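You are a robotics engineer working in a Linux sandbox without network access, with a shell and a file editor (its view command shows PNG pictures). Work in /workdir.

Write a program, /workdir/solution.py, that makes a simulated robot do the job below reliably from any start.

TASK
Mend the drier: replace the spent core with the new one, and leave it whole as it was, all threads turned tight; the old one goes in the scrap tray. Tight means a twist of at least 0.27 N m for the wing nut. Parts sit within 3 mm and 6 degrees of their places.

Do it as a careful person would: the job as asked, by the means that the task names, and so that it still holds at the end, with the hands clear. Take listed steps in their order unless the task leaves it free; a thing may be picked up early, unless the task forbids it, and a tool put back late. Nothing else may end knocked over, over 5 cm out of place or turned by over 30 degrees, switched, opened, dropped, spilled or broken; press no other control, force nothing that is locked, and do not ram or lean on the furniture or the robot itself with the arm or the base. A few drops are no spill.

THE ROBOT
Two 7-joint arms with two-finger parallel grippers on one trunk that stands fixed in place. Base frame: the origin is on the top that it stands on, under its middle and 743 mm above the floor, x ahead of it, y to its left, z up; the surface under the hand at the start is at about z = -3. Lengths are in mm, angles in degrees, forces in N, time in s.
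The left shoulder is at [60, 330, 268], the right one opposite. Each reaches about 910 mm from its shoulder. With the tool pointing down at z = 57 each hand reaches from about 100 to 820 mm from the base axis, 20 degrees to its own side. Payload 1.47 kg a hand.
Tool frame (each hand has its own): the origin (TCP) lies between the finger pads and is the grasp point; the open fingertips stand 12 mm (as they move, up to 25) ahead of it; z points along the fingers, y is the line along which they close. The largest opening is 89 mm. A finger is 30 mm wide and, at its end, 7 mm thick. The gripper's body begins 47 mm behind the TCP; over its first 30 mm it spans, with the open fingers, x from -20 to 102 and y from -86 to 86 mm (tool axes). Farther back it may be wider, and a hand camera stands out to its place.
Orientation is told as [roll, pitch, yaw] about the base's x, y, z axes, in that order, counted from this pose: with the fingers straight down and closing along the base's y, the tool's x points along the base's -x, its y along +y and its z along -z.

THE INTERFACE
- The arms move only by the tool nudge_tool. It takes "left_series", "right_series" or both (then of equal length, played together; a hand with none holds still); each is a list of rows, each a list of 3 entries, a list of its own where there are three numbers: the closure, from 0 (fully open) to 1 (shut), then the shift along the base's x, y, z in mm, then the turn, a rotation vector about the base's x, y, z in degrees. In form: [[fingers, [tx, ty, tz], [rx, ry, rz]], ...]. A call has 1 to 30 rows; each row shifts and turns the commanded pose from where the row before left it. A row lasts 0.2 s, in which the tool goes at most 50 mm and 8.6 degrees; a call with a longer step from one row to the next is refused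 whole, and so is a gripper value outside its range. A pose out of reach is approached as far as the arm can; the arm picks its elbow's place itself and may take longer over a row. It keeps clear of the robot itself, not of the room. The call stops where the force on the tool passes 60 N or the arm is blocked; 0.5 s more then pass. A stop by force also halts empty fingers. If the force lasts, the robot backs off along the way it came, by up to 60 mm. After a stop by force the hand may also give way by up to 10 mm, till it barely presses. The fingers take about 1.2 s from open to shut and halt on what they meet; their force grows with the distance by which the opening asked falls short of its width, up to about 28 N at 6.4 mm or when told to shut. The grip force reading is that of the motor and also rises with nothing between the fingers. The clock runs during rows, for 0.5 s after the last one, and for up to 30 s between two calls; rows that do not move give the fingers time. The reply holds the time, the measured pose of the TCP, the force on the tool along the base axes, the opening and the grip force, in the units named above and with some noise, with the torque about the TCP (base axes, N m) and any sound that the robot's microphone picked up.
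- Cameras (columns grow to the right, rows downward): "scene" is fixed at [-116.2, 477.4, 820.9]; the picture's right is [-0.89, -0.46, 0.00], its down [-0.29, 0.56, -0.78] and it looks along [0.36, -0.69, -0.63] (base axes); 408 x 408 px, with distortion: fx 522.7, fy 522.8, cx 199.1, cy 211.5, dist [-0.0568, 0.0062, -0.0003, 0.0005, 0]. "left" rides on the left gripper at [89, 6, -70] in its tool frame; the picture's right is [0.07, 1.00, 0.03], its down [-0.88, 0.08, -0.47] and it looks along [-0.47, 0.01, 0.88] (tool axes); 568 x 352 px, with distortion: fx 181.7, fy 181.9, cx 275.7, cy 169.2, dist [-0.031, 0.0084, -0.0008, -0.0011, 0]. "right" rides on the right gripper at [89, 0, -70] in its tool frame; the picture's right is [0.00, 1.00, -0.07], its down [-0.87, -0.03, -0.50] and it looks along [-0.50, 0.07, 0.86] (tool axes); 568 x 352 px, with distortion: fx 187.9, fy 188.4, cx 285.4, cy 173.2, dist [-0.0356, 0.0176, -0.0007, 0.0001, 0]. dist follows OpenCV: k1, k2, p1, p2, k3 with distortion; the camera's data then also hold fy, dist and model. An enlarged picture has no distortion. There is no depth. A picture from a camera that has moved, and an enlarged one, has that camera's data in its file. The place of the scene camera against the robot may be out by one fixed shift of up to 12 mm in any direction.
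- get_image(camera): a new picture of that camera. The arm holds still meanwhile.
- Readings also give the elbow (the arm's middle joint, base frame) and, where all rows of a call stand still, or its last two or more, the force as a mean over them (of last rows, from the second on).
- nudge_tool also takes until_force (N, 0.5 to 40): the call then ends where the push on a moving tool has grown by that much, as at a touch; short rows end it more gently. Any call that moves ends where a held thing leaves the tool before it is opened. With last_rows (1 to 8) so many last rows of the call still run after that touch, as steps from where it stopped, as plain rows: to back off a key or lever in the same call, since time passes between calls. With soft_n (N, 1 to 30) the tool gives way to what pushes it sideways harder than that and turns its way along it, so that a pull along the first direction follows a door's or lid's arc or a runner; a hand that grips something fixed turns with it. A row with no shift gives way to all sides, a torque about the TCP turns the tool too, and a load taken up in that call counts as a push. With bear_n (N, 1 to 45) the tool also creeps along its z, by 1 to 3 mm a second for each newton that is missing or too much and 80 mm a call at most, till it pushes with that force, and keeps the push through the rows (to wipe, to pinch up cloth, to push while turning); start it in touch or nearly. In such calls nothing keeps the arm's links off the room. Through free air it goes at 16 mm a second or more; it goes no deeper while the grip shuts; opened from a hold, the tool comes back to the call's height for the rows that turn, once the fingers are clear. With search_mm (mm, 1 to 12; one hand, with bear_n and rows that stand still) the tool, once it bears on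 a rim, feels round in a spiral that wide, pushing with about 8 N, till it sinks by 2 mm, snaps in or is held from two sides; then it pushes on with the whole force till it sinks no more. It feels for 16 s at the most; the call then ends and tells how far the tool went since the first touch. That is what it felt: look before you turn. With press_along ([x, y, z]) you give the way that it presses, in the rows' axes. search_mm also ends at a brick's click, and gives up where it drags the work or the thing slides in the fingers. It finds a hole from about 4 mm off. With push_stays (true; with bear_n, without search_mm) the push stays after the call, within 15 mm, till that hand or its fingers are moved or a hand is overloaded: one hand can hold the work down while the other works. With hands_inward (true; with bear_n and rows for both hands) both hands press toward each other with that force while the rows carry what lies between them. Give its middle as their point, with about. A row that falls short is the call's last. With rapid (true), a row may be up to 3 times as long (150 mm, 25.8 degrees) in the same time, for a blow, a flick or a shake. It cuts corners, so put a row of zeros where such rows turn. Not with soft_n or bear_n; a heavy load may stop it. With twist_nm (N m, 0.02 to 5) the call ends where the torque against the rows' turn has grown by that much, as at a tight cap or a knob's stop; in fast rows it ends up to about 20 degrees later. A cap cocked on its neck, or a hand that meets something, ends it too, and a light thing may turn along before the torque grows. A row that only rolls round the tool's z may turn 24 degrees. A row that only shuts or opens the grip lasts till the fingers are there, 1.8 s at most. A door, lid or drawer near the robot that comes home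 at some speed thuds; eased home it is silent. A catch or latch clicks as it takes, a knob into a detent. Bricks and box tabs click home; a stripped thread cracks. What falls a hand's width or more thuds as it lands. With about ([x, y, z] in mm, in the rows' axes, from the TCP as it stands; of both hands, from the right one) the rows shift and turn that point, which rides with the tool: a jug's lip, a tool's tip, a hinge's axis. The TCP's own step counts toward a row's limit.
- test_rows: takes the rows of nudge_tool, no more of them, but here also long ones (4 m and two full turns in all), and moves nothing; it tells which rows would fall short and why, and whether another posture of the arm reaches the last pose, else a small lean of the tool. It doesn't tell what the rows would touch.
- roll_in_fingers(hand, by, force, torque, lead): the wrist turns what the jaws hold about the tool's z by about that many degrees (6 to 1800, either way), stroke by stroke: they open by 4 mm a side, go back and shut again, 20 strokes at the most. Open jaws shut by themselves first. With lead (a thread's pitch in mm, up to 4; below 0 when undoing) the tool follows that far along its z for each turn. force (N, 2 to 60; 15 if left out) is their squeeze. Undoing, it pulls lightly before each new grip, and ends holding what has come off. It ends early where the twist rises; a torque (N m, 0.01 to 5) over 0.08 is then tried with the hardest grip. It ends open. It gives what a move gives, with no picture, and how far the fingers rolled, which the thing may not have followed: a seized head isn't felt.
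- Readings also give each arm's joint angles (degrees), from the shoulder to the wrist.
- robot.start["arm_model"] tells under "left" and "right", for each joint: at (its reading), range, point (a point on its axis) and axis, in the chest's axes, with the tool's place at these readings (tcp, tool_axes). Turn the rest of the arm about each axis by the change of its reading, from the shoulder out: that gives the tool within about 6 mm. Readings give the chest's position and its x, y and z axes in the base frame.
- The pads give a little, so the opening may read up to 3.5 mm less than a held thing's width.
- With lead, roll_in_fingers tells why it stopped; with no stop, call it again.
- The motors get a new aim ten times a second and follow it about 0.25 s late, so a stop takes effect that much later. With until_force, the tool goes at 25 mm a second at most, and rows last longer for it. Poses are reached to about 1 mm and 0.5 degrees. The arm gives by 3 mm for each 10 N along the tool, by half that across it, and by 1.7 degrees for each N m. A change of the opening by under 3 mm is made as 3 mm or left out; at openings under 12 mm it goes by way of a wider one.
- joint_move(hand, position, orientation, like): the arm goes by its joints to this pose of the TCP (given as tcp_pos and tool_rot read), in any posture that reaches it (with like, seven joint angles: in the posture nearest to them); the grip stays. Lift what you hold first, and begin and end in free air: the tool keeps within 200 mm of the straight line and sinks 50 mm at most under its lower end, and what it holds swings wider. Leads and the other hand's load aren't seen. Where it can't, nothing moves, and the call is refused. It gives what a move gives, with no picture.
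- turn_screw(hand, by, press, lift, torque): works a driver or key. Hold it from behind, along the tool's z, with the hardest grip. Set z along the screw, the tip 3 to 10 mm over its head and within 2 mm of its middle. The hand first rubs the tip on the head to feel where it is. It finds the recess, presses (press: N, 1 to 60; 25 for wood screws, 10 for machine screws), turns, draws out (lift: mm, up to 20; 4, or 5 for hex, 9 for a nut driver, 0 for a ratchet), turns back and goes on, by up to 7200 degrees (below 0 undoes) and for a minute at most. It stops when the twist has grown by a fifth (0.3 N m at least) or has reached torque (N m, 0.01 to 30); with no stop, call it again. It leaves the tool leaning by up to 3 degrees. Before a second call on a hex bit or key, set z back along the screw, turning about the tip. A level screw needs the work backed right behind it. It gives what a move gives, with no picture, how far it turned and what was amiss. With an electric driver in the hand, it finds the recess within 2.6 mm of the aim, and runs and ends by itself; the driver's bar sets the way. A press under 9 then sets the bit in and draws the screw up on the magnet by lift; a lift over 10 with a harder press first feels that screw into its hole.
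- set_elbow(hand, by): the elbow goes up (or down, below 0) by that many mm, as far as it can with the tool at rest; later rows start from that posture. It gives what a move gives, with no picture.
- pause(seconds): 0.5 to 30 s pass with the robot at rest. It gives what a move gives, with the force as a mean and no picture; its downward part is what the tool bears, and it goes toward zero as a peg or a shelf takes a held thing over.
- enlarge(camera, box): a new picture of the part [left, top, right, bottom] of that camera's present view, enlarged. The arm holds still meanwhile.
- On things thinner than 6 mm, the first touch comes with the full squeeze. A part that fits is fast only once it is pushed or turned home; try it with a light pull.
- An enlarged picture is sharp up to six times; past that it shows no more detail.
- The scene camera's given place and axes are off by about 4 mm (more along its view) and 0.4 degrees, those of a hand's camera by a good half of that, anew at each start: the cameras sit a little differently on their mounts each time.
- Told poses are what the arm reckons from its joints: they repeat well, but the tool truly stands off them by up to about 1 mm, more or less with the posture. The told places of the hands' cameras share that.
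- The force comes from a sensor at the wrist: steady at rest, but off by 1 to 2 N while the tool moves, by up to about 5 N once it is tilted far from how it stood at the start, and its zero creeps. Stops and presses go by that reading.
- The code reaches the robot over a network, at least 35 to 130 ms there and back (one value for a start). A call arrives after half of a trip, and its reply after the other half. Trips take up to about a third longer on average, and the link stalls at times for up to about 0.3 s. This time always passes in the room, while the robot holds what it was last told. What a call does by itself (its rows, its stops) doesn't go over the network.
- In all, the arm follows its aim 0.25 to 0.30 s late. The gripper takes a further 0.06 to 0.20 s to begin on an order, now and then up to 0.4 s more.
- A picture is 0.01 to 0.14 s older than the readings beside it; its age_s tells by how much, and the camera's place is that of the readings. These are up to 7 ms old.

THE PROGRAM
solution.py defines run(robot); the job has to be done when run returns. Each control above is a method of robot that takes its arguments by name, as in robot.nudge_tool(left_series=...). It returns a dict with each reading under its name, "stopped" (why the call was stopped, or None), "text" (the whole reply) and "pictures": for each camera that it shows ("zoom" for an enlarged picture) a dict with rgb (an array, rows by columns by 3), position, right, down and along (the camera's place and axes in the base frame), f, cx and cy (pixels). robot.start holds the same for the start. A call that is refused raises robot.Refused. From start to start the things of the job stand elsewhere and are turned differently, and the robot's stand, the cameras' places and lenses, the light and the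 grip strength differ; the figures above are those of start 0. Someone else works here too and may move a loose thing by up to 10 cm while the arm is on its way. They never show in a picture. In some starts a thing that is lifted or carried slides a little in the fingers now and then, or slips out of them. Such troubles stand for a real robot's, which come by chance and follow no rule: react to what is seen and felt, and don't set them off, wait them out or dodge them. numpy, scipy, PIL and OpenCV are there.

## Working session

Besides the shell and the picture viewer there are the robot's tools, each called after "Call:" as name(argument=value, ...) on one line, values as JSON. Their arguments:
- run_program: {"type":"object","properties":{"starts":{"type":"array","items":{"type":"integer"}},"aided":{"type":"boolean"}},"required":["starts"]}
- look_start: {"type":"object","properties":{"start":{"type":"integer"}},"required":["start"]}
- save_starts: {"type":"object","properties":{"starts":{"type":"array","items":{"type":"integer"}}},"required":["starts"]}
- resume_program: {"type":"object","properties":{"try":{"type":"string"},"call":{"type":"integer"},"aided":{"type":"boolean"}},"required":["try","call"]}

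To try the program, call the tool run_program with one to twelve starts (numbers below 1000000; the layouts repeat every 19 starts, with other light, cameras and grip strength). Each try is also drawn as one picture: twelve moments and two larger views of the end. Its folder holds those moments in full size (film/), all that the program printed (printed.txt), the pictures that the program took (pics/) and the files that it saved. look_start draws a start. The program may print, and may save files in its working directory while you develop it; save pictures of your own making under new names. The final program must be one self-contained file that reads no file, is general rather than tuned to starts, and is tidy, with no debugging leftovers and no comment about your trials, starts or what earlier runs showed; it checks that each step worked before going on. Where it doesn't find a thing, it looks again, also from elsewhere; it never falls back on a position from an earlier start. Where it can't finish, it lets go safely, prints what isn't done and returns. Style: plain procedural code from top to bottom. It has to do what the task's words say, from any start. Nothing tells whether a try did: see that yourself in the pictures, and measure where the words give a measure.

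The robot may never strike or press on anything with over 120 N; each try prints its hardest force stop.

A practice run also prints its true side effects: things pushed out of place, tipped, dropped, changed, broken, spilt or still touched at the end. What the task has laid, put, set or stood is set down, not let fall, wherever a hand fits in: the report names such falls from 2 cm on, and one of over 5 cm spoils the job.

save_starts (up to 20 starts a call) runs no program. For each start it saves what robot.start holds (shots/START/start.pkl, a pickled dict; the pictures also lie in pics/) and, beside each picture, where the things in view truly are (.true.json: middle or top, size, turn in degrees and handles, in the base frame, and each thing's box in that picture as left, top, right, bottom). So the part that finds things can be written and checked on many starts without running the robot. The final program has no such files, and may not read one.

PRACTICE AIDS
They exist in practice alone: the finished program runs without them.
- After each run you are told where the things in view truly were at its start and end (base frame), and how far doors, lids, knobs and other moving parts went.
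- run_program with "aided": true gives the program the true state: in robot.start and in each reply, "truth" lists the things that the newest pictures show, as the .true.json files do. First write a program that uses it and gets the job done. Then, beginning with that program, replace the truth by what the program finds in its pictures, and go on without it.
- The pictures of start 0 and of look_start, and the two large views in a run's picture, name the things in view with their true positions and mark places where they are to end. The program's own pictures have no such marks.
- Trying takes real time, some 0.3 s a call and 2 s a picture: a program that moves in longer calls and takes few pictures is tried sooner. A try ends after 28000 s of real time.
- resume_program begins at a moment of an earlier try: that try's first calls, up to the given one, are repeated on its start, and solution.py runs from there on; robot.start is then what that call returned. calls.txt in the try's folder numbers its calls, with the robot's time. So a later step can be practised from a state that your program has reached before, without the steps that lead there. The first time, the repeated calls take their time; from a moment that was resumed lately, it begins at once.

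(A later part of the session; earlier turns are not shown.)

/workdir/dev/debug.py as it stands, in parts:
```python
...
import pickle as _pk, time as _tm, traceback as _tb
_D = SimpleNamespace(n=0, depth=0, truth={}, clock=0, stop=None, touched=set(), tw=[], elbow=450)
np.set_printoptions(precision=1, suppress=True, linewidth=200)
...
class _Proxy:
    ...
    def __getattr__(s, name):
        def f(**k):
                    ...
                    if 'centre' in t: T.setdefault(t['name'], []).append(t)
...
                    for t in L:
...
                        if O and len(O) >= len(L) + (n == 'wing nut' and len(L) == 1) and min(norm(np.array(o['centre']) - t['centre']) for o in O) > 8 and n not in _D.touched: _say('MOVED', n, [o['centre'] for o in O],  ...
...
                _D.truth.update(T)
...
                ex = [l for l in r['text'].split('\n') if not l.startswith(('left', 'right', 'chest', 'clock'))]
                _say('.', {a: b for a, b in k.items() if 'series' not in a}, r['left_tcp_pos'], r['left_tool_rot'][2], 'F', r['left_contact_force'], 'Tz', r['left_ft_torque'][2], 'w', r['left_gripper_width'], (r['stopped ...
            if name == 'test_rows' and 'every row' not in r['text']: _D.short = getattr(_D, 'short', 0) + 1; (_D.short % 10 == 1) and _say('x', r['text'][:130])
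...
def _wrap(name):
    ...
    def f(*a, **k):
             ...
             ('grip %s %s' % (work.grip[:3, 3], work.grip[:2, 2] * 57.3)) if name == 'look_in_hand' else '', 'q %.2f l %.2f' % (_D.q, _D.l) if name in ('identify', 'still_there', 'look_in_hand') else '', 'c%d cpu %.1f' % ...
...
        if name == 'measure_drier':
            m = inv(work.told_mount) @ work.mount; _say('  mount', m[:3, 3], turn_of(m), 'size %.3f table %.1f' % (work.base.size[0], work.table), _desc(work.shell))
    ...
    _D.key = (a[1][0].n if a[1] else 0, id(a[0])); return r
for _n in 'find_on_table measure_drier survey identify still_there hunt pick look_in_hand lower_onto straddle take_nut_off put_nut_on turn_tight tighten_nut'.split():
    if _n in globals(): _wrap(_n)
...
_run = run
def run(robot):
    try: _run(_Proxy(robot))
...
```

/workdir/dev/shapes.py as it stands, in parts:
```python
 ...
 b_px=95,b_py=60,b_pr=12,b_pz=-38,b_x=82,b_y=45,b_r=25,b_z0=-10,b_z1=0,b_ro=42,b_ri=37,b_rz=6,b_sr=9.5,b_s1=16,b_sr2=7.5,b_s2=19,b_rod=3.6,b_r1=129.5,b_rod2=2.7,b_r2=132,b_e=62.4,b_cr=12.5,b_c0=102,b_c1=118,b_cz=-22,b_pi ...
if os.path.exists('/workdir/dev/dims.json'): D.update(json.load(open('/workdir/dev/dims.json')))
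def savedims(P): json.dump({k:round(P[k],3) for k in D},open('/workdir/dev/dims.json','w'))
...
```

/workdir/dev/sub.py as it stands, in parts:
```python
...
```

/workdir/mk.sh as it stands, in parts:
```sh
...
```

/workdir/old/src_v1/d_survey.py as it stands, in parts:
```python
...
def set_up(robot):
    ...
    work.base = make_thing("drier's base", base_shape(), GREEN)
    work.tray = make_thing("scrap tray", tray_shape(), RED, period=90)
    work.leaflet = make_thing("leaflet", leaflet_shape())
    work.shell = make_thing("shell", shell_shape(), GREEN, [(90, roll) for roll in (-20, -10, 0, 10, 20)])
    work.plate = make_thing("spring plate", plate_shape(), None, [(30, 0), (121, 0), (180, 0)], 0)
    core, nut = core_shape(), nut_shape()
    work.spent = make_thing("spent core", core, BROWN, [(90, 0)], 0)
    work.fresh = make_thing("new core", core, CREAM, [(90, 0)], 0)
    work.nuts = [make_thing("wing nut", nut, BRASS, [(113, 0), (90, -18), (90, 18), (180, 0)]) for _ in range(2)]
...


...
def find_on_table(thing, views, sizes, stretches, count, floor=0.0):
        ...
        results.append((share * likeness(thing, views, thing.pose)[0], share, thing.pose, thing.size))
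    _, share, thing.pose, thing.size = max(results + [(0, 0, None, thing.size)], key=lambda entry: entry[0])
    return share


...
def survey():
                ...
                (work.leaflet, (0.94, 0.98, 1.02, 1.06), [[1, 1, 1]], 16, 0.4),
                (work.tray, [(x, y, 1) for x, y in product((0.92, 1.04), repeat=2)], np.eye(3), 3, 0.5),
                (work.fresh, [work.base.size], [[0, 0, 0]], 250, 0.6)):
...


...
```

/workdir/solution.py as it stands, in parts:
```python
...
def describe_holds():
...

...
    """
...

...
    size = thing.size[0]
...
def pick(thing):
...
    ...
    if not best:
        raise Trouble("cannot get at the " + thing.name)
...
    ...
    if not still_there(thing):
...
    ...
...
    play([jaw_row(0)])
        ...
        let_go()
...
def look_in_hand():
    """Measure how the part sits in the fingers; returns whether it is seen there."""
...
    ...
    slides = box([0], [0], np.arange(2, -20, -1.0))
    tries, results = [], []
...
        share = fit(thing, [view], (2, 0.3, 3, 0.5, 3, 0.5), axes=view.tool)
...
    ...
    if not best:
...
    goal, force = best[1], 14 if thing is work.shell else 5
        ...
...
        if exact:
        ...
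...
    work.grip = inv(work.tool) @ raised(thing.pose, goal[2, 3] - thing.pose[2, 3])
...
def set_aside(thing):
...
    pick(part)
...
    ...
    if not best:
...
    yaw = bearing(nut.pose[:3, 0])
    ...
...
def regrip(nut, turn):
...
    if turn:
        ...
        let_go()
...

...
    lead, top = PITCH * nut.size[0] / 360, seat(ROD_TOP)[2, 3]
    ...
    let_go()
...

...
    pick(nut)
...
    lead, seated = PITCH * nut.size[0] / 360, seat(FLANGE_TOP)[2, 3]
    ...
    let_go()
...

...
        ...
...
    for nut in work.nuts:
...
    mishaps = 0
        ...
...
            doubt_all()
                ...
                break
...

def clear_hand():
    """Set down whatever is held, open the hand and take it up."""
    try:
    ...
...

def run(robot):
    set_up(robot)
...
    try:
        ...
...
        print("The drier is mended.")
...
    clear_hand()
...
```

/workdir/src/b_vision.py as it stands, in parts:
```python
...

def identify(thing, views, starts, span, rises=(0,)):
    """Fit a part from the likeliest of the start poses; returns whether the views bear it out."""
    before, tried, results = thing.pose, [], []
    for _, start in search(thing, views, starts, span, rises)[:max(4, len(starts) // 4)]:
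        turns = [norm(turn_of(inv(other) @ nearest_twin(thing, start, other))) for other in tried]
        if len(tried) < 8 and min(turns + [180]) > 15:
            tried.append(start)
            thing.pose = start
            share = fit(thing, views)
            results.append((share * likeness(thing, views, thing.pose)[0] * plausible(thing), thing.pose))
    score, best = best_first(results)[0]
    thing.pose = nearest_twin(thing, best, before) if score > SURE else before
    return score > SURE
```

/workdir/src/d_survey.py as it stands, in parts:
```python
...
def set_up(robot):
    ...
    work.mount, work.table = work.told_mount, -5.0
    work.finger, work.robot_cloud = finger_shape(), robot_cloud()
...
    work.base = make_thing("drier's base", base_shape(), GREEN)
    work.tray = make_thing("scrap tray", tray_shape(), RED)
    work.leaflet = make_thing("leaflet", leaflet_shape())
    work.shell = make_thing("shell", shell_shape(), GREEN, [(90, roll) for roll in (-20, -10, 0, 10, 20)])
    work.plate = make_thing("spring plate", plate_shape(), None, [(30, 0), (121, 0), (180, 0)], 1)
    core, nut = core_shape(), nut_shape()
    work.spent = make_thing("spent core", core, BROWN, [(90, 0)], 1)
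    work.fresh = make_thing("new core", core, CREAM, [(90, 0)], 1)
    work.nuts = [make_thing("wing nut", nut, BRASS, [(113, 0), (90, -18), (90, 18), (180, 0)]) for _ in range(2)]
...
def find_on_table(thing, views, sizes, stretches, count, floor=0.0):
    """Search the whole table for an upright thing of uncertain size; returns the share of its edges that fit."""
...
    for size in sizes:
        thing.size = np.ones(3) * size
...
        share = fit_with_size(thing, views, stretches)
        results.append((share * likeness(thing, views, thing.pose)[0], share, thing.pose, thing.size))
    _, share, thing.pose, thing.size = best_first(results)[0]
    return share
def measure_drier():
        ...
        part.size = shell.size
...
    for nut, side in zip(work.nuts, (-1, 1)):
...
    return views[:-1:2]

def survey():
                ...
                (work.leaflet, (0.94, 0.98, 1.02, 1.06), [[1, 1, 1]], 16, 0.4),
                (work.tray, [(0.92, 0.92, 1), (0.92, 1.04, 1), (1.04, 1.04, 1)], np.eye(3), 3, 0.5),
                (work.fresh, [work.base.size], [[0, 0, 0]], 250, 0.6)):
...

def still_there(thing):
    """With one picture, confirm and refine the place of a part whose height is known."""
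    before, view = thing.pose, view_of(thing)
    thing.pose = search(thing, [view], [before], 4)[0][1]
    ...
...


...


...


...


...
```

```bash
cd /workdir && python3 - <<'E'
import sys; sys.path.insert(0,'dev')
from sub import *
D='src/d_survey.py'
sub(D,"    work.finger, work.robot_cloud = finger_shape(), robot_cloud()\n","    work.finger, work.robot_cloud = finger_shape(), robot_cloud()\n    work.ball = unit(surface(box([-1, 1], [-1, 1], [-1, 1]), 0.3))\n")
sub(D,"tray_shape(), RED, period=90)","tray_shape(), RED)")
sub(D,"None, [(30, 0), (121, 0), (180, 0)], 0)","None, [(30, 0), (121, 0), (180, 0)], 1)")
sub(D,"BROWN, [(90, 0)], 0)","BROWN, [(90, 0)], 1)")
sub(D,"CREAM, [(90, 0)], 0)","CREAM, [(90, 0)], 1)")
sub(D,'''    tries, results = [], []
    for size in sizes:
        thing.size = np.ones(3) * size
        tries += [(score, at, thing.size) for score, at in sweep(thing, views, [(0, 0)], (300, -50), 520, count, floor)]
    for _, thing.pose, thing.size in sorted(tries, key=lambda entry: -entry[0])[:5]:
''','''    spots, tries, results = table_grid((-220, 821), (-570, 471), floor), [], [(0, 0, None, thing.size)]
    for size in sizes:
        thing.size = np.ones(3) * size
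        tries += [(score, at, thing.size) for score, at in sweep(thing, views, [(0, 0)], spots, count)]
    for _, thing.pose, thing.size in best_first(tries)[:5]:
''')
sub(D,"max(results + [(0, 0, None, thing.size)], key=lambda entry: entry[0])","best_first(results)[0]")
sub(D,'''    for nut, side in zip(work.nuts, (-1, 1)):
        if not identify(nut, views[1::2], on_rod(side), 2):
            nut.pose = seat(FLANGE_TOP, side)
''','''    work.spent.pose, work.plate.pose = seat(), seat(CORE_LENGTH - PEG_LENGTH)
    for nut, side in zip(work.nuts, (-1, 1)):
        nut.pose, nut.side, nut.snug, nut.tight = seat(FLANGE_TOP, side), side, False, False
        identify(nut, views[1::2], spun(nut, nut.pose), 2, (0, 3, 6, 9))
''')
fn(D,'on_rod','')
sub(D,"[(x, y, 1) for x, y in product((0.92, 1.04), repeat=2)]","[(0.92, 0.92, 1), (0.92, 1.04, 1), (1.04, 1.04, 1)]")
fn(D,'identify','')
fn(D,'still_there','''
def still_there(thing):
    """With one picture, confirm and refine the place of a part whose height is known."""
    before, view = thing.pose, view_of(thing)
    thing.pose = search(thing, [view], [before], 4)[0][1]
    share = fit(thing, [view], (5, 5, 0.05, 0.03, 0.03, 5))
    there = share * likeness(thing, [view], thing.pose)[0] > SURE
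    thing.pose = nearest_twin(thing, thing.pose, before) if there else before
    return there
''')
fn(D,'find','''
def confirm(thing):
    """Look at a thing closely where it should be; returns whether it stands or lies there."""
    views = views_from_above(thing)
    return (identify(thing, views, spun(thing, thing.pose), 10)
            or identify(thing, views, rest_poses(thing, thing.rests, middle(thing), lowest(thing)), 24))


def supports(thing):
    """Spots that a part may have come to rest on: the table and the top faces of the other things."""
    spots = [table_grid((-40, FRONT), (-480, 480))]
    for other in others(thing, work.leaflet):
        cloud = apply(sized(other), other.shape.cloud)
        spots.append(cloud[(outside(cloud - UP, [other]) < -0.3) & (outside(cloud + 3 * UP, [other]) > 1)])
    return np.vstack(spots)


def hunt(thing, station):
    """Search for a lost thing from high above one place; returns whether it was found."""
    views = look_round(station, lambda: [close_view(np.r_[station[:2], work.table], 190)])
    if not views:
        return False
    guesses = [search(thing, views, spun(thing, clue), 15, range(0, 130, 10))[0] for clue in thing.clues]
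    doubtful = []
    for _, thing.pose in best_first(guesses + sweep(thing, views, thing.rests, supports(thing), 25))[:3]:
        views = views_from_above(thing, 25, HIGH)
        starts = rest_poses(thing, thing.rests, middle(thing), lowest(thing))
        if identify(thing, views, starts, 8 + thing.shape.radius / 3, (-8, 0, 8)) and confirm(thing):
            return True
        doubtful.append((thing.pose, views))
    for thing.pose, views in doubtful:
        starts = any_poses(thing, middle(thing))
        if identify(thing, views, starts, 8 + thing.shape.radius / 4, (-16, -8, 0, 8, 16, 24)) and confirm(thing):
            return True
    return False


def find(thing):
    """Look for a thing where it should be, then round there, then all over the table."""
    if thing.pose is not None:
        if confirm(thing):
            return
        thing.clues = [thing.pose]
    near = np.clip(np.mean([clue[:2, 3] for clue in thing.clues], axis=0), (170, -160), (450, 160))
    for station in [(*near, HIGH)] + STATIONS:
        thing.pose = None
        if hunt(thing, station):
            return
    thing.pose = None
    raise Trouble("cannot find the " + thing.name)


def covered(thing):
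    """Whether a part is hidden under the shell or the spring plate."""
    return thing.pose is not None and any(
        lid.pose is not None and norm((middle(lid) - middle(thing))[:2]) < 20 and highest(lid) > highest(thing)
        for lid in (work.shell, work.plate))


def take_stock():
    """Look at each thing whose place is in doubt: the tall shell first, what else is lost last."""
    if norm(lean_of(work.tool)) > 10:
        withdraw()
    small = [work.tray, work.plate, work.fresh, work.spent] + work.nuts
    for thing in [work.shell] + sorted(small, key=lambda thing: thing.pose is None):
        if thing.in_doubt and not covered(thing):
            find(thing)
            thing.in_doubt = False


def doubt_all():
    for thing in work.things:
        thing.in_doubt = True
''')
E
cat > src/e_handling.py <<'E'


# ---------------------------------------------------------------- taking a part up

def describe_holds():
    """How each part is gripped.

    Standing, it is taken from above: by that width, at those yaws, with the fingertips at that height.
    Lying, it is pinched by its girth, at the height of its waist.
    """
    round_about = range(0, 360, 10)
    work.shell.hold = SimpleNamespace(width=23.6, yaws=(90, 270), tips=FLANGE_TOP + 3.5, girth=71, waist=70)
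    work.plate.hold = SimpleNamespace(width=28, yaws=round_about, tips=16.5, girth=51.4, waist=11)
    work.spent.hold = work.fresh.hold = SimpleNamespace(width=53.2, yaws=round_about, tips=57, girth=53.2, waist=50)
    for nut in work.nuts:
        nut.hold = SimpleNamespace(width=5.4, yaws=(0, 180), tips=15.6, girth=42, waist=18)


def tip_reach(opening):
    return 11.3 + finger_advance(opening)


def grasp_on(thing, yaw, lean=0):
    """The tool's pose in the frame of a part that it holds from above."""
    size = thing.size[0]
    tips = pointing_down(UP * (thing.hold.tips * size + 16 * abs(np.sin(np.radians(lean)))), yaw)
    return tips @ pose(turn=(0, lean, 0)) @ pose(-UP * tip_reach(thing.hold.width * size))


def pinch_on(thing, yaw, lean):
    """The tool's pose and the width for level jaws that pinch a part however it lies."""
    tool = pointing_down(apply(sized(thing), UP * thing.hold.waist), yaw) @ pose(turn=(0, lean, 0))
    across = apply(inv(tool) @ sized(thing), thing.shape.corners)[:, 1]
    width = min(np.ptp(across), thing.hold.girth * thing.size[0])
    tool = tool @ pose((0, (across.min() + across.max()) / 2, 14 - tip_reach(width)))
    tips = apply(tool @ finger_poses(width)[0], work.finger.corners)[:, 2].min()
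    return raised(tool, max(0, max(lowest(thing), work.table) + 0.8 - tips)), width


def righted(thing, grip, width):
    """The most upright attitude in which a part that is held so can be set on the table."""
    hinge = unit(np.cross(UP, grip[2, :3]))
    for tilt in [*range(0, 33, 4), *sorted(tilt for tilt, _ in thing.rests if tilt > 32)]:
        attitude = pose(turn=tilt * hinge)
        if hand_level(attitude @ inv(grip), width) > lowest(thing, attitude):
            return attitude
    return thing.pose


def grasps(thing):
    """The ways to take a part as it stands or lies, each as (cost, the tool's pose, width)."""
    ways, tilt = [], tilt_of(thing.pose)
    if tilt < 35:
        for yaw, lean in product(thing.hold.yaws, (0, -12, 12, -24, 24)):
            ways.append((4 * abs(lean), thing.pose @ grasp_on(thing, yaw, lean), thing.hold.width * thing.size[0]))
    lying = 20 < tilt < 160
    along = bearing(thing.pose[:3, 2 if lying else 1])
    for turn, lean in product(range(0, 360, 180 if lying and thing.shape.radius > 45 else 30), range(-40, 61, 5)):
        tool, width = pinch_on(thing, along + turn, lean)
        left_tilt = tilt_of(righted(thing, inv(tool) @ thing.pose, width))
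        askew = turn % 180 > 0 and (lying or thing.period > 1)
        ways.append((300 + abs(lean) + 4 * left_tilt + 600 * askew, tool, width))
    return ways


def holding(width):
    return max(2.0, width - 4.5) < work.opening < width + 3


def take_hold(thing):
    work.held, work.grip = thing, inv(work.tool) @ thing.pose
    work.grip[1, 3] -= middle(thing, work.grip)[1]
    thing.clues, thing.in_doubt, thing.set_down = [thing.pose], True, False


def let_go():
    work.held = None
    play([jaw_row(max(work.opening + 12, 26))])


def pick(thing):
    """Take a part where it was last seen."""
    room, whole_room, before, options = room_round(thing), room_round(), thing.pose, []
    for cost, tool, width in grasps(thing):
        opening = min(width + 18, WIDEST)
        cost += wrist_cost(tool) + crowding(room, tool, opening)
        if cost < np.inf and outside(apply(tool, hand_cloud(opening)), [thing]).min() > 1:
            entry = way_in(whole_room, tool, opening)[-1]
            hover = raised(entry, highest(thing) + 25 - apply(entry, hand_cloud(opening))[:, 2].min())
            options.append((cost, [hover, raised(hover, -15), entry, tool], width, opening))
    best = best_in_reach(options, lambda option: route(option[1][0]) + option[1])
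    if not best:
        raise Trouble("cannot get at the " + thing.name)
    _, way, width, opening = best
    travel(way[0])
    watch_for_moved_things()
    set_jaws(opening)
    if not still_there(thing):
        raise Mishap(f"the {thing.name} is not where it was")
    way = [thing.pose @ inv(before) @ corner for corner in way]
    settle_on(way[1])
    if (feel_to(way[2], 7) or feel_to(way[3], 7)) and norm((way[3] - work.tool)[:3, 3]) > 4:
        raise Mishap(f"something is in the way of the {thing.name}")
    play([jaw_row(0)])
    if not max(2, 0.3 * width) < work.opening < width + 5:
        let_go()
        raise Mishap(f"the fingers have missed the {thing.name}")
    take_hold(thing)


def held_from_above(thing):
    return holding(thing.hold.width * thing.size[0]) and tilt_of(work.grip) > (152 if thing.period == 1 else 174)


# ---------------------------------------------------------------- setting a part down

def look_in_hand():
    """Measure how the part sits in the fingers; returns whether it is seen there."""
    thing, view = work.held, view_of(work.held, 8)
    pads = view.tool @ pose(UP * (tip_reach(work.opening) - 8))
    slides = box([0], [0], np.arange(2, -20, -1.0))
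    tries, results = [], []
    for swing in range(-30, 31, 3):
        start = pads @ pose(turn=(0, swing, 0)) @ inv(pads) @ view.tool @ work.grip
        scores = likeness(thing, [view], start, slides)
        tries.append((scores.max() + (swing == 0), raised(start, slides[scores.argmax(), 2]), swing))
    for _, thing.pose, swing in best_first(tries)[:3]:
        share = fit(thing, [view], (2, 0.3, 3, 0.5, 3, 0.5), axes=view.tool)
        results.append((share - 0.08 * (swing != 0), thing.pose))
    share, at = best_first(results)[0]
    if share > 0.4:
        work.grip = inv(view.tool) @ at
    thing.pose = work.tool @ work.grip
    return share > 0.4


def lower_onto(thing, goals, stops, exact):
    """Lower the held part onto the best of the (cost, pose) goals, checking it at these heights above."""
    room, options = room_round(thing), []
    for cost, goal in goals:
        tool = goal @ inv(work.grip)
        options.append((cost + crowding(room, tool, work.opening + 14) + wrist_cost(tool), goal, tool))
    best = best_in_reach(options, lambda option: route(raised(option[2], stops[0])) + [option[2]])
    if not best:
        raise Mishap("there is no room to set down the " + thing.name)
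    goal, force = best[1], 14 if thing is work.shell else 5
    thing.clues.append(goal)
    travel(raised(best[2], stops[0]))
    for height, lower in zip(stops, stops[1:] + [-8 if exact else -14]):
        if not look_in_hand() and exact:
            raise Mishap(f"the {thing.name} sits badly in the fingers")
        if exact:
            settle_on(raised(goal, height) @ inv(work.grip))
        if feel_to(raised(work.tool, goal[2, 3] + lower - thing.pose[2, 3]), force):
            break
    if exact and thing.pose[2, 3] - goal[2, 3] > 3.5:
        play([row()] * 3, bear_n=force, search_mm=4)
        if thing.pose[2, 3] - goal[2, 3] > 3.5:
            raise Mishap(f"the {thing.name} does not go into its place")
    work.grip = inv(work.tool) @ raised(thing.pose, goal[2, 3] - thing.pose[2, 3])
    thing.pose, thing.set_down = goal, True


def turned_ways(thing, goals):
    """The goals, each with a cost for turning the part that far."""
    return [(norm(turn_of(goal @ inv(thing.pose))) / 10, goal) for goal in goals]


def set_aside(thing):
    """Set the held part on bare table near by, as upright as the hold allows."""
    attitude = righted(thing, work.grip, work.opening)
    need = norm(apply(attitude, thing.shape.corners - thing.shape.centre)[:, :2] - attitude[:2, 3], axis=1).max()
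    bare = (room_round(thing).narrow <= np.float32(work.table)).astype(np.uint8)
    places = table_grid((130, 500), (-260, 300), step=15)
    space = 2 * cv2.distanceTransform(bare, cv2.DIST_L2, 5)[cells_of(places)] - need
    costs = norm(places[:, :2] - middle(thing)[:2], axis=1) / 4 + np.where(space > 14, np.maximum(0, 55 - space), np.inf)
    for shoulder in SHOULDER, SHOULDER * [1, -1]:
        costs += 3 * np.maximum(0, 210 - norm(places[:, :2] - shoulder, axis=1))
    goals = []
    for _ in range(16):
        cost, place = costs.min(), places[costs.argmin()]
        ways = [resting(thing, yawed(yaw) @ attitude, place, work.table) for yaw in range(0, 360, 20)]
        goals += [(cost + extra, goal) for extra, goal in turned_ways(thing, ways)]
        costs[norm(places - place, axis=1) < 50] = np.inf
    lower_onto(thing, goals, [22], False)
    let_go()


def move_aside(thing):
    pick(thing)
    set_aside(thing)


def scrap(core):
    pick(core)
    if not held_from_above(core):
        return set_aside(core)
    floor = pose(np.r_[work.tray.pose[:2, 3], work.table + 4])
    lower_onto(core, turned_ways(core, [floor @ yawed(yaw) for yaw in range(0, 360, 15)]), [45], False)
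    let_go()


def home_of(part):
    """Where a part of the drier belongs."""
    if part is work.plate:
        return raised(pose(work.fresh.pose[:3, 3]), (CORE_LENGTH - PEG_LENGTH) * part.size[0])
    return seat()


def fit_in(part):
    """Put a part in its place on the drier; the shell goes back the way round that it was."""
    pick(part)
    if not held_from_above(part):
        return set_aside(part)
    if part is work.shell:
        lower_onto(part, [(0, seat()), (1000, seat() @ yawed(180))], [132, 28], True)
    else:
        ways = turned_ways(part, [home_of(part) @ yawed(yaw) for yaw in range(0, 360, 15)])
        lower_onto(part, ways, [20 if part is work.plate else 30], True)
    let_go()


# ---------------------------------------------------------------- the wing nuts

def over_nut(nut, yaw):
    return pointing_down(nut.pose[:3, 3] + grasp_on(nut, 0)[:3, 3], yaw)


def plan_strokes(nut):
    """The freest sweep of the hand round a nut, as the yaw at its clockwise end and its angle."""
    room, options = room_round(nut), []
    costs = {yaw: crowding(room, over_nut(nut, yaw), PAST_WINGS) for yaw in range(0, 360, 15)}
    for yaw, stroke in product(costs, (180, 90)):
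        wrist = wrist_at(over_nut(nut, yaw))
        if -155 < wrist < 160 - stroke:
            cost = 15 * np.mean([costs[(yaw + turn) % 360] for turn in range(-15, stroke + 16, 15)])
            options.append((cost + abs(wrist + stroke / 2) - 20 * stroke, yaw, stroke))
    best = best_in_reach(options, lambda option: route(over_nut(nut, option[1] - 12))
                         + [over_nut(nut, option[1] + option[2] + 12)])
    if not best:
        raise Trouble("there is no room to turn a wing nut")
    return best[1:]


def straddle(nut):
    """Bring the open fingers down beside the wings; returns the angle of a stroke and how far into it the hand is."""
    yaw = bearing(nut.pose[:3, 0])
    nut.pose = pose(np.r_[(nut.pose[:2, 3] + seat(0, nut.side)[:2, 3]) / 2, nut.pose[2, 3]], UP * yaw)
    start, stroke = plan_strokes(nut)
    into = (yaw - 2 * nut.snug - start) % stroke
    tool = over_nut(nut, start + into)
    set_jaws(PAST_WINGS)
    travel(raised(tool, 16))
    settle_on(raised(tool, 16))
    if feel_to(tool, 7):
        raise Mishap("something is in the way of a wing nut")
    nut.in_doubt = True
    return stroke, into


def regrip(nut, turn):
    """Open past the wings, turn the hand back and take the wings again, by their faces or by their tips."""
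    if turn:
        play([jaw_row(PAST_WINGS)])
        play(spin_rows(turn))
        error = over_nut(nut, 0)[:3, 3] - work.tool[:3, 3]
        if abs(error).max() > 0.8:
            play([row(error)])
    play([jaw_row(0)])
    if not (holding(nut.hold.width * nut.size[0]) or holding(nut.hold.girth * nut.size[0])):
        let_go()
        raise Mishap("the fingers have missed a wing nut")


def take_nut_off(nut):
    """Turn a nut up its rod till it follows a light pull, and set it aside."""
    lead, top = PITCH * nut.size[0] / 360, seat(ROD_TOP)[2, 3]
    nut.snug = nut.tight = False
    stroke, into = straddle(nut)
    angle, back = stroke - into, 0
    for _ in range(int(((top - nut.pose[2, 3]) / lead + 1440) / stroke)):
        regrip(nut, back)
        rise = np.clip(top - 0.5 - nut.pose[2, 3], 0, angle * lead)
        if play(spin_rows(angle, rise)):
            break
        nut.pose, angle, back = raised(nut.pose, rise) @ yawed(angle), stroke, -stroke
        if nut.pose[2, 3] > top - 1.2:
            take_hold(nut)
            if not feel_to(raised(work.tool, 9), 4.5):
                return set_aside(nut)
            work.held, nut.pose = None, nut.clues[0]
    let_go()
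    raise Mishap("a wing nut does not come off")


def put_nut_on(nut):
    """Set a nut on the tip of its rod and give it most of a turn."""
    pick(nut)
    if not held_from_above(nut):
        return set_aside(nut)
    goals = [seat(ROD_TOP - 1.5, nut.side) @ yawed(yaw) for yaw in range(0, 360, 10)]
    lower_onto(nut, [(-wrist_at(goal @ inv(work.grip)), goal) for goal in goals], [12], True)
    for angle in range(int(work.wrist) + 160, 30, -30):
        shares = np.linspace(0, 1, 13)[1:]
        corners = [raised(nut.pose, -share * angle / 330) @ yawed(-share * angle) @ inv(work.grip) for share in shares]
        if in_reach(corners):
            play(rows_through(corners), twist_nm=0.15)
            break
    let_go()


def turn_tight(angle):
    """Turn on in small steps, by that angle at most; returns whether the twist stays well over what is asked."""
    twists = [0.0, work.twist]
    while min(twists[-2:]) < TIGHT and angle > 0:
        step = np.clip(10 * (TIGHT + 0.1 - max(twists[-2:])), 1, 4)
        play([row(turn=-step * UP)])
        twists.append(work.twist)
        angle -= step
    return min(twists[-2:]) >= TIGHT


def tighten_nut(nut):
    """Run a nut down its rod till it is snug, then turn it tight."""
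    lead, seated = PITCH * nut.size[0] / 360, seat(FLANGE_TOP)[2, 3]
    stroke, angle = straddle(nut)
    back = 0
    for _ in range(int(((nut.pose[2, 3] - seated) / lead + 1440) / stroke)):
        regrip(nut, back)
        gap, yaw = nut.pose[2, 3] - seated, yaw_of(work.tool)
        if gap > 2 or not nut.snug:
            sink, wrist = np.clip(gap, 0, angle * lead), work.wrist
            nut.snug = bool(play(spin_rows(-angle, -sink, 23 if gap > 1.8 else 6.1), twist_nm=0.12))
            nut.pose, angle = raised(nut.pose, -sink), angle + work.wrist - wrist
        nut.tight = nut.snug and turn_tight(angle + 6)
        nut.pose = nut.pose @ yawed(yaw_of(work.tool) - yaw)
        if nut.tight:
            return let_go()
        angle, back = stroke - 6 * nut.snug, stroke
    let_go()
    raise Mishap("a wing nut does not get tight")


# ---------------------------------------------------------------- the job

def stands_at(thing, goal, slack=2.8):
    return norm(thing.pose[:3, 3] - goal[:3, 3]) < slack and tilt_of(thing.pose) < 5


def threaded(nut):
    offset = nut.pose[:3, 3] - seat(FLANGE_TOP, nut.side)[:3, 3]
    return norm(offset[:2]) < 2.5 and -3 < offset[2] < 13 and tilt_of(nut.pose) < 10


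def stands_aside(part):
    """Whether a part stands upright on the table, off the drier."""
    return tilt_of(part.pose) < 15 and part.pose[2, 3] < work.table + 10


def in_tray(core):
    return abs(apply(inv(sized(work.tray)), middle(core))[:2]).max() < 55 and middle(core)[2] < work.table + 52


def steps_left():
    """What is still to do as the things lie now, in its order; each step is (words, action, part)."""
    stack = [work.fresh, work.plate, work.shell]
    while stack and stack[0].set_down and stands_at(stack[0], home_of(stack[0])):
        stack.pop(0)
    steps = []
    for nut in work.nuts:
        jammed = nut.tight and not stands_at(nut, seat(FLANGE_TOP, nut.side))
        if threaded(nut) and (stack or jammed):
            steps.append(("take a wing nut off", take_nut_off, nut))
        elif stack and not stands_aside(nut):
            steps.append(("set a wing nut aside", move_aside, nut))
    steps += [(f"set the {part.name} aside", move_aside, part) for part in stack[:0:-1] if not stands_aside(part)]
    if not in_tray(work.spent):
        steps.append(("put the spent core in the scrap tray", scrap, work.spent))
    steps += [(f"put the {part.name} in its place", fit_in, part) for part in stack]
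    for nut in work.nuts:
        if stack or not threaded(nut):
            steps.append(("put a wing nut on", put_nut_on, nut))
        if stack or not nut.tight:
            steps.append(("tighten a wing nut", tighten_nut, nut))
    return steps


def work_through():
    """Do one step after another, and see after each how the things lie."""
    mishaps = 0
    for _ in range(50):
        try:
            if work.held:
                set_aside(work.held)
            take_stock()
            steps = steps_left()
            work.to_do = [words for words, _, _ in steps]
            if not steps:
                return
            _, action, part = steps[0]
            action(part)
        except Mishap as reason:
            print(f"Mishap: {reason}.")
            doubt_all()
            mishaps += 1
            if mishaps > 14:
                break
    raise Trouble("the job does not get on")


def clear_hand():
    """Set down whatever is held, open the hand and take it up."""
    try:
        if work.held:
            feel_to(raised(work.tool, work.table - lowest(work.held) - 10), 14 if work.held is work.shell else 5)
        let_go()
        withdraw()
    except (Mishap, work.robot.Refused) as reason:
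        print(f"The hand may not be clear: {reason}.")


def run(robot):
    set_up(robot)
    work.to_do = ["the whole job"]
    try:
        park_right_arm()
        survey()
        work_through()
        # The second nut draws the shell down further, so the first one is tried again, and all is looked at once more.
        work.nuts[0].tight = False
        doubt_all()
        work_through()
        print("The drier is mended.")
    except (Trouble, Mishap, robot.Refused) as reason:
        print(f"Stopped: {reason}. Not done: {'; '.join(work.to_do)}.")
    clear_hand()
E
python3 - <<'E'
import sys; sys.path.insert(0,'/workdir/dev')
from sub import *
G='dev/debug.py'
sub(G,"'find_on_table measure_drier survey identify still_there find pick look_in_hand put straddle unscrew start_thread screw_down tighten stand_up find_tray'","'find_on_table measure_drier survey identify still_there hunt pick look_in_hand lower_onto straddle take_nut_off put_nut_on turn_tight tighten_nut'")
sub(G,"                _D.truth.update(T)\n","""                for n, L in T.items():
                    for t in L:
                        O = _D.truth.get(n, [])
                        h = getattr(work, 'held', None)
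                        if O and len(O) >= len(L) + (n == 'wing nut' and len(L) == 1) and min(norm(np.array(o['centre']) - t['centre']) for o in O) > 8 and n not in _D.touched: _say('MOVED', n, [o['centre'] for o in O], t['centre'], t['yaw'], t['tilt'])
                    if not (h and _TN.get(h.name, h.name) == n): _D.touched.discard(n)
                _D.truth.update(T)
            if getattr(work, 'held', None): _D.touched.add(_TN.get(work.held.name, work.held.name))
            if 'left_elbow' in r and r['left_elbow'][2] < _D.elbow - 30: _D.elbow = r['left_elbow'][2]; _say('elbow', r['left_elbow'], r['left_joint angles'])
""")
sub(G,"stop=None)","stop=None, touched=set(), elbow=450)")
sub(G,"""            if name == 'nudge_tool' and (r['stopped'] or len(k) > 1 or norm(r['left_contact_force']) > 14 or abs(r['left_ft_torque'][2]) > .1):""",
"""            if name == 'nudge_tool' and abs(r['left_ft_torque'][2]) > .1 and not r['stopped']: _D.tw.append('%.0f:%.2f' % (r['left_tool_rot'][2], r['left_ft_torque'][2]))
            if name == 'nudge_tool' and (r['stopped'] or 'search_mm' in k or norm(r['left_contact_force']) > 14):""")
sub(G,"touched=set(),","touched=set(), tw=[],")
sub(G,"(r['stopped'] or '')[:45]","(r['stopped'] or '').split('): ')[-1][:40]")
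sub(G,"        if name == 'measure_drier':","        if name == 'turn_tight': _say('  twists', *_D.tw[-14:]); _D.tw = []\n        if name in ('pick', 'lower_onto'): _say('  tool', work.tool[:3, 3], 'yaw %.0f lean' % yaw_of(work.tool), lean_of(work.tool)[:2], 'wrist %.0f w %.1f' % (work.wrist, work.opening))\n        if name == 'measure_drier':")
sub(G,"_run = run\n","_print = print\ndef print(*a, **k):\n    _print(*a, **k)\n    if 'file' not in k: _say('PRINT', *a)\n_run = run\n")
E
./mk.sh dev/debug.py; python3 -m pyflakes solution.py 2>&1 | head
```

```text
1649 solution.py
python3.13: No module named pyflakes
```

```bash
cd /workdir && python3 - <<'E'
import sys; sys.path.insert(0,'dev')
from sub import *
H='src/e_handling.py'
fn(H,'turn_tight','''
def turn_tight(last):
    """Turn on in small steps, to that angle of the wrist at most; returns whether the twist stays high enough."""
    twists = [0.0, work.twist]
    while min(twists[-2:]) < TIGHT and work.wrist > last:
        play([row(turn=-UP * np.clip(10 * (TIGHT + 0.1 - max(twists[-2:])), 1, 4))])
        twists.append(work.twist)
    return min(twists[-2:]) >= TIGHT
''')
fn(H,'tighten_nut','''
def tighten_nut(nut):
    """Run a nut down its rod till it is snug, then turn it tight."""
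    lead, seated = PITCH * nut.size[0] / 360, seat(FLANGE_TOP)[2, 3]
    stroke, into = straddle(nut)
    last = work.wrist - into
    for count in range(int(((nut.pose[2, 3] - seated) / lead + 1440) / stroke)):
        regrip(nut, stroke if count else 0)
        gap, wrist = nut.pose[2, 3] - seated, work.wrist
        sink = np.clip(min(gap, (wrist - last) * lead), 0, None)
        if wrist > last and (gap > 2 or not nut.snug):
            nut.snug = bool(play(spin_rows(last - wrist, -sink, 23 if gap > 1.8 else 6.1), twist_nm=0.12))
        nut.tight = nut.snug and turn_tight(last)
        nut.pose = raised(nut.pose, -sink) @ yawed(work.wrist - wrist)
        if nut.tight:
            return let_go()
    let_go()
    raise Mishap("a wing nut does not get tight")
''')
B='src/b_vision.py'
fn(B,'identify','''
def identify(thing, views, starts, span, rises=(0,)):
    """Fit a thing from the likeliest of the start poses; returns whether the views bear it out."""
    before, size, tried = thing.pose, thing.size, []
    results = [(SURE, before, size)]
    for _, start in search(thing, views, starts, span, rises)[:max(4, len(starts) // 4)]:
        turns = [norm(turn_of(inv(other) @ nearest_twin(thing, start, other))) for other in tried]
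        if len(tried) < 8 and min(turns + [180]) > 15:
            tried.append(start)
            thing.pose, thing.size = start, size
            share = fit_with_size(thing, views, np.eye(3)) if thing is work.tray else fit(thing, views)
            score = share * likeness(thing, views, thing.pose)[0] * plausible(thing)
            results.append((score, nearest_twin(thing, thing.pose, before), thing.size))
    score, thing.pose, thing.size = best_first(results)[0]
    return score > SURE
''')
G='dev/debug.py'
sub(G,"for _n in '","""_fws = fit_with_size
def fit_with_size(*a, **k):
    r = _fws(*a, **k); l = _likeness(a[0], a[1], a[0].pose)[0]
    if getattr(_D, 'key', None) != (a[1][0].n if a[1] else 0, id(a[0])) or r * l > _D.q * _D.l: _D.q, _D.l = r, l
    _D.key = (a[1][0].n if a[1] else 0, id(a[0])); return r
for _n in '""")
E
./mk.sh dev/debug.py
```

```text
1651 solution.py
```

Call:
run_program(starts=[200,201,202,204], aided=true)

```text
start 200: the program ran to its end; ended at 244 s after 293 calls; force stops 0; side effects: none; picture: runs/015_start200/film.png
truly, at the start (base frame, mm): new core middle [46.0, -218.0, 39.0], turned -98.0 degrees; drier shell middle [152.0, -111.0, 110.0], turned -97.0 degrees; wing nut middle [159.0, -52.0, 166.0], turned -97.0 degrees; wing nut middle [144.0, -171.0, 168.0], turned 113.0 degrees; leaflet middle [380.0, -367.0, 124.0], turned -117.0 degrees
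truly, at the end (base frame, mm): new core middle [46.0, -218.0, 39.0], turned -98.0 degrees; drier shell middle [152.0, -111.0, 110.0], turned -97.0 degrees; wing nut middle [159.0, -52.0, 166.0], turned -97.0 degrees; wing nut middle [144.0, -171.0, 168.0], turned 113.0 degrees; scrap tray top [138.0, 148.0, 1.0], turned -66.0 degrees
Stopped: cannot find the new core. Not done: the whole job.
The hand may not be clear: the hand has fallen short of its target.

start 201: the program ran to its end; ended at 1432 s after 962 calls; force stops 0; side effects: none; picture: runs/015_start201/film.png
truly, at the start (base frame, mm): new core middle [96.0, -220.0, 30.0], turned -114.0 degrees; drier shell middle [245.0, -95.0, 95.0], turned -93.0 degrees; wing nut middle [249.0, -40.0, 146.0], turned -93.0 degrees; wing nut middle [242.0, -150.0, 148.0], turned -27.0 degrees; scrap tray top [304.0, 161.0, -4.0], turned -90.0 degrees; leaflet middle [457.0, -477.0, 125.0], turned -93.0 degrees; scrap tray middle [304.0, 161.0, 10.0], turned -90.0 degrees
truly, at the end (base frame, mm): drier shell middle [245.0, -95.0, 95.0], turned -94.0 degrees; wing nut middle [249.0, -40.0, 146.0], turned -111.0 degrees; wing nut middle [242.0, -150.0, 146.0], turned -122.0 degrees; spent core middle [305.0, 161.0, 34.0], turned -90.0 degrees; scrap tray top [304.0, 161.0, -4.0], turned -90.0 degrees; leaflet middle [457.0, -477.0, 125.0], turned -93.0 degrees
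Mishap: the wing nut has slipped.
Mishap: the hand was stopped in row 1 (left hand): the held thing left the tool; the commanded pose is now the measured one.
Mishap: the wing nut is not where it was.
Mishap: the spring plate is not where it was.
Mishap: the wing nut has slipped.
The drier is mended.

start 202: the program ran to its end; ended at 1132 s after 729 calls; force stops 0; side effects: none; picture: runs/015_start202/film.png
truly, at the start (base frame, mm): new core middle [445.0, 14.0, 36.0], turned 29.0 degrees; drier shell middle [325.0, 8.0, 104.0], turned -86.0 degrees; wing nut middle [321.0, 66.0, 158.0], turned -86.0 degrees; wing nut middle [329.0, -50.0, 159.0], turned -78.0 degrees; scrap tray top [445.0, 299.0, 0.0], turned -63.0 degrees; scrap tray middle [445.0, 299.0, 13.0], turned -63.0 degrees; leaflet middle [534.0, -286.0, 123.0], turned -107.0 degrees
truly, at the end (base frame, mm): drier shell middle [326.0, 8.0, 104.0], turned -86.0 degrees; wing nut middle [321.0, 66.0, 158.0], turned 148.0 degrees; wing nut middle [329.0, -50.0, 158.0], turned 45.0 degrees; spent core middle [444.0, 299.0, 40.0], turned -76.0 degrees; scrap tray top [445.0, 299.0, 0.0], turned -63.0 degrees
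Mishap: the spring plate has slipped.
The drier is mended.

start 204: the program ran to its end; ended at 996 s after 635 calls; force stops 0; side effects: none; picture: runs/015_start204/film.png
truly, at the start (base frame, mm): new core middle [100.0, -42.0, 38.0], turned 151.0 degrees; drier shell middle [254.0, -97.0, 108.0], turned -92.0 degrees; wing nut middle [256.0, -37.0, 164.0], turned -92.0 degrees; wing nut middle [252.0, -156.0, 165.0], turned -69.0 degrees; scrap tray top [262.0, 138.0, 1.0], turned -106.0 degrees; leaflet middle [420.0, -275.0, 131.0], turned -93.0 degrees; scrap tray middle [262.0, 138.0, 14.0], turned -106.0 degrees
truly, at the end (base frame, mm): drier shell middle [254.0, -97.0, 108.0], turned -92.0 degrees; wing nut middle [256.0, -37.0, 164.0], turned -142.0 degrees; wing nut middle [252.0, -156.0, 164.0], turned 13.0 degrees; spent core middle [262.0, 140.0, 42.0], turned -94.0 degrees; scrap tray top [262.0, 138.0, 1.0], turned -106.0 degrees; leaflet middle [420.0, -275.0, 131.0], turned -93.0 degrees
The drier is mended.
```

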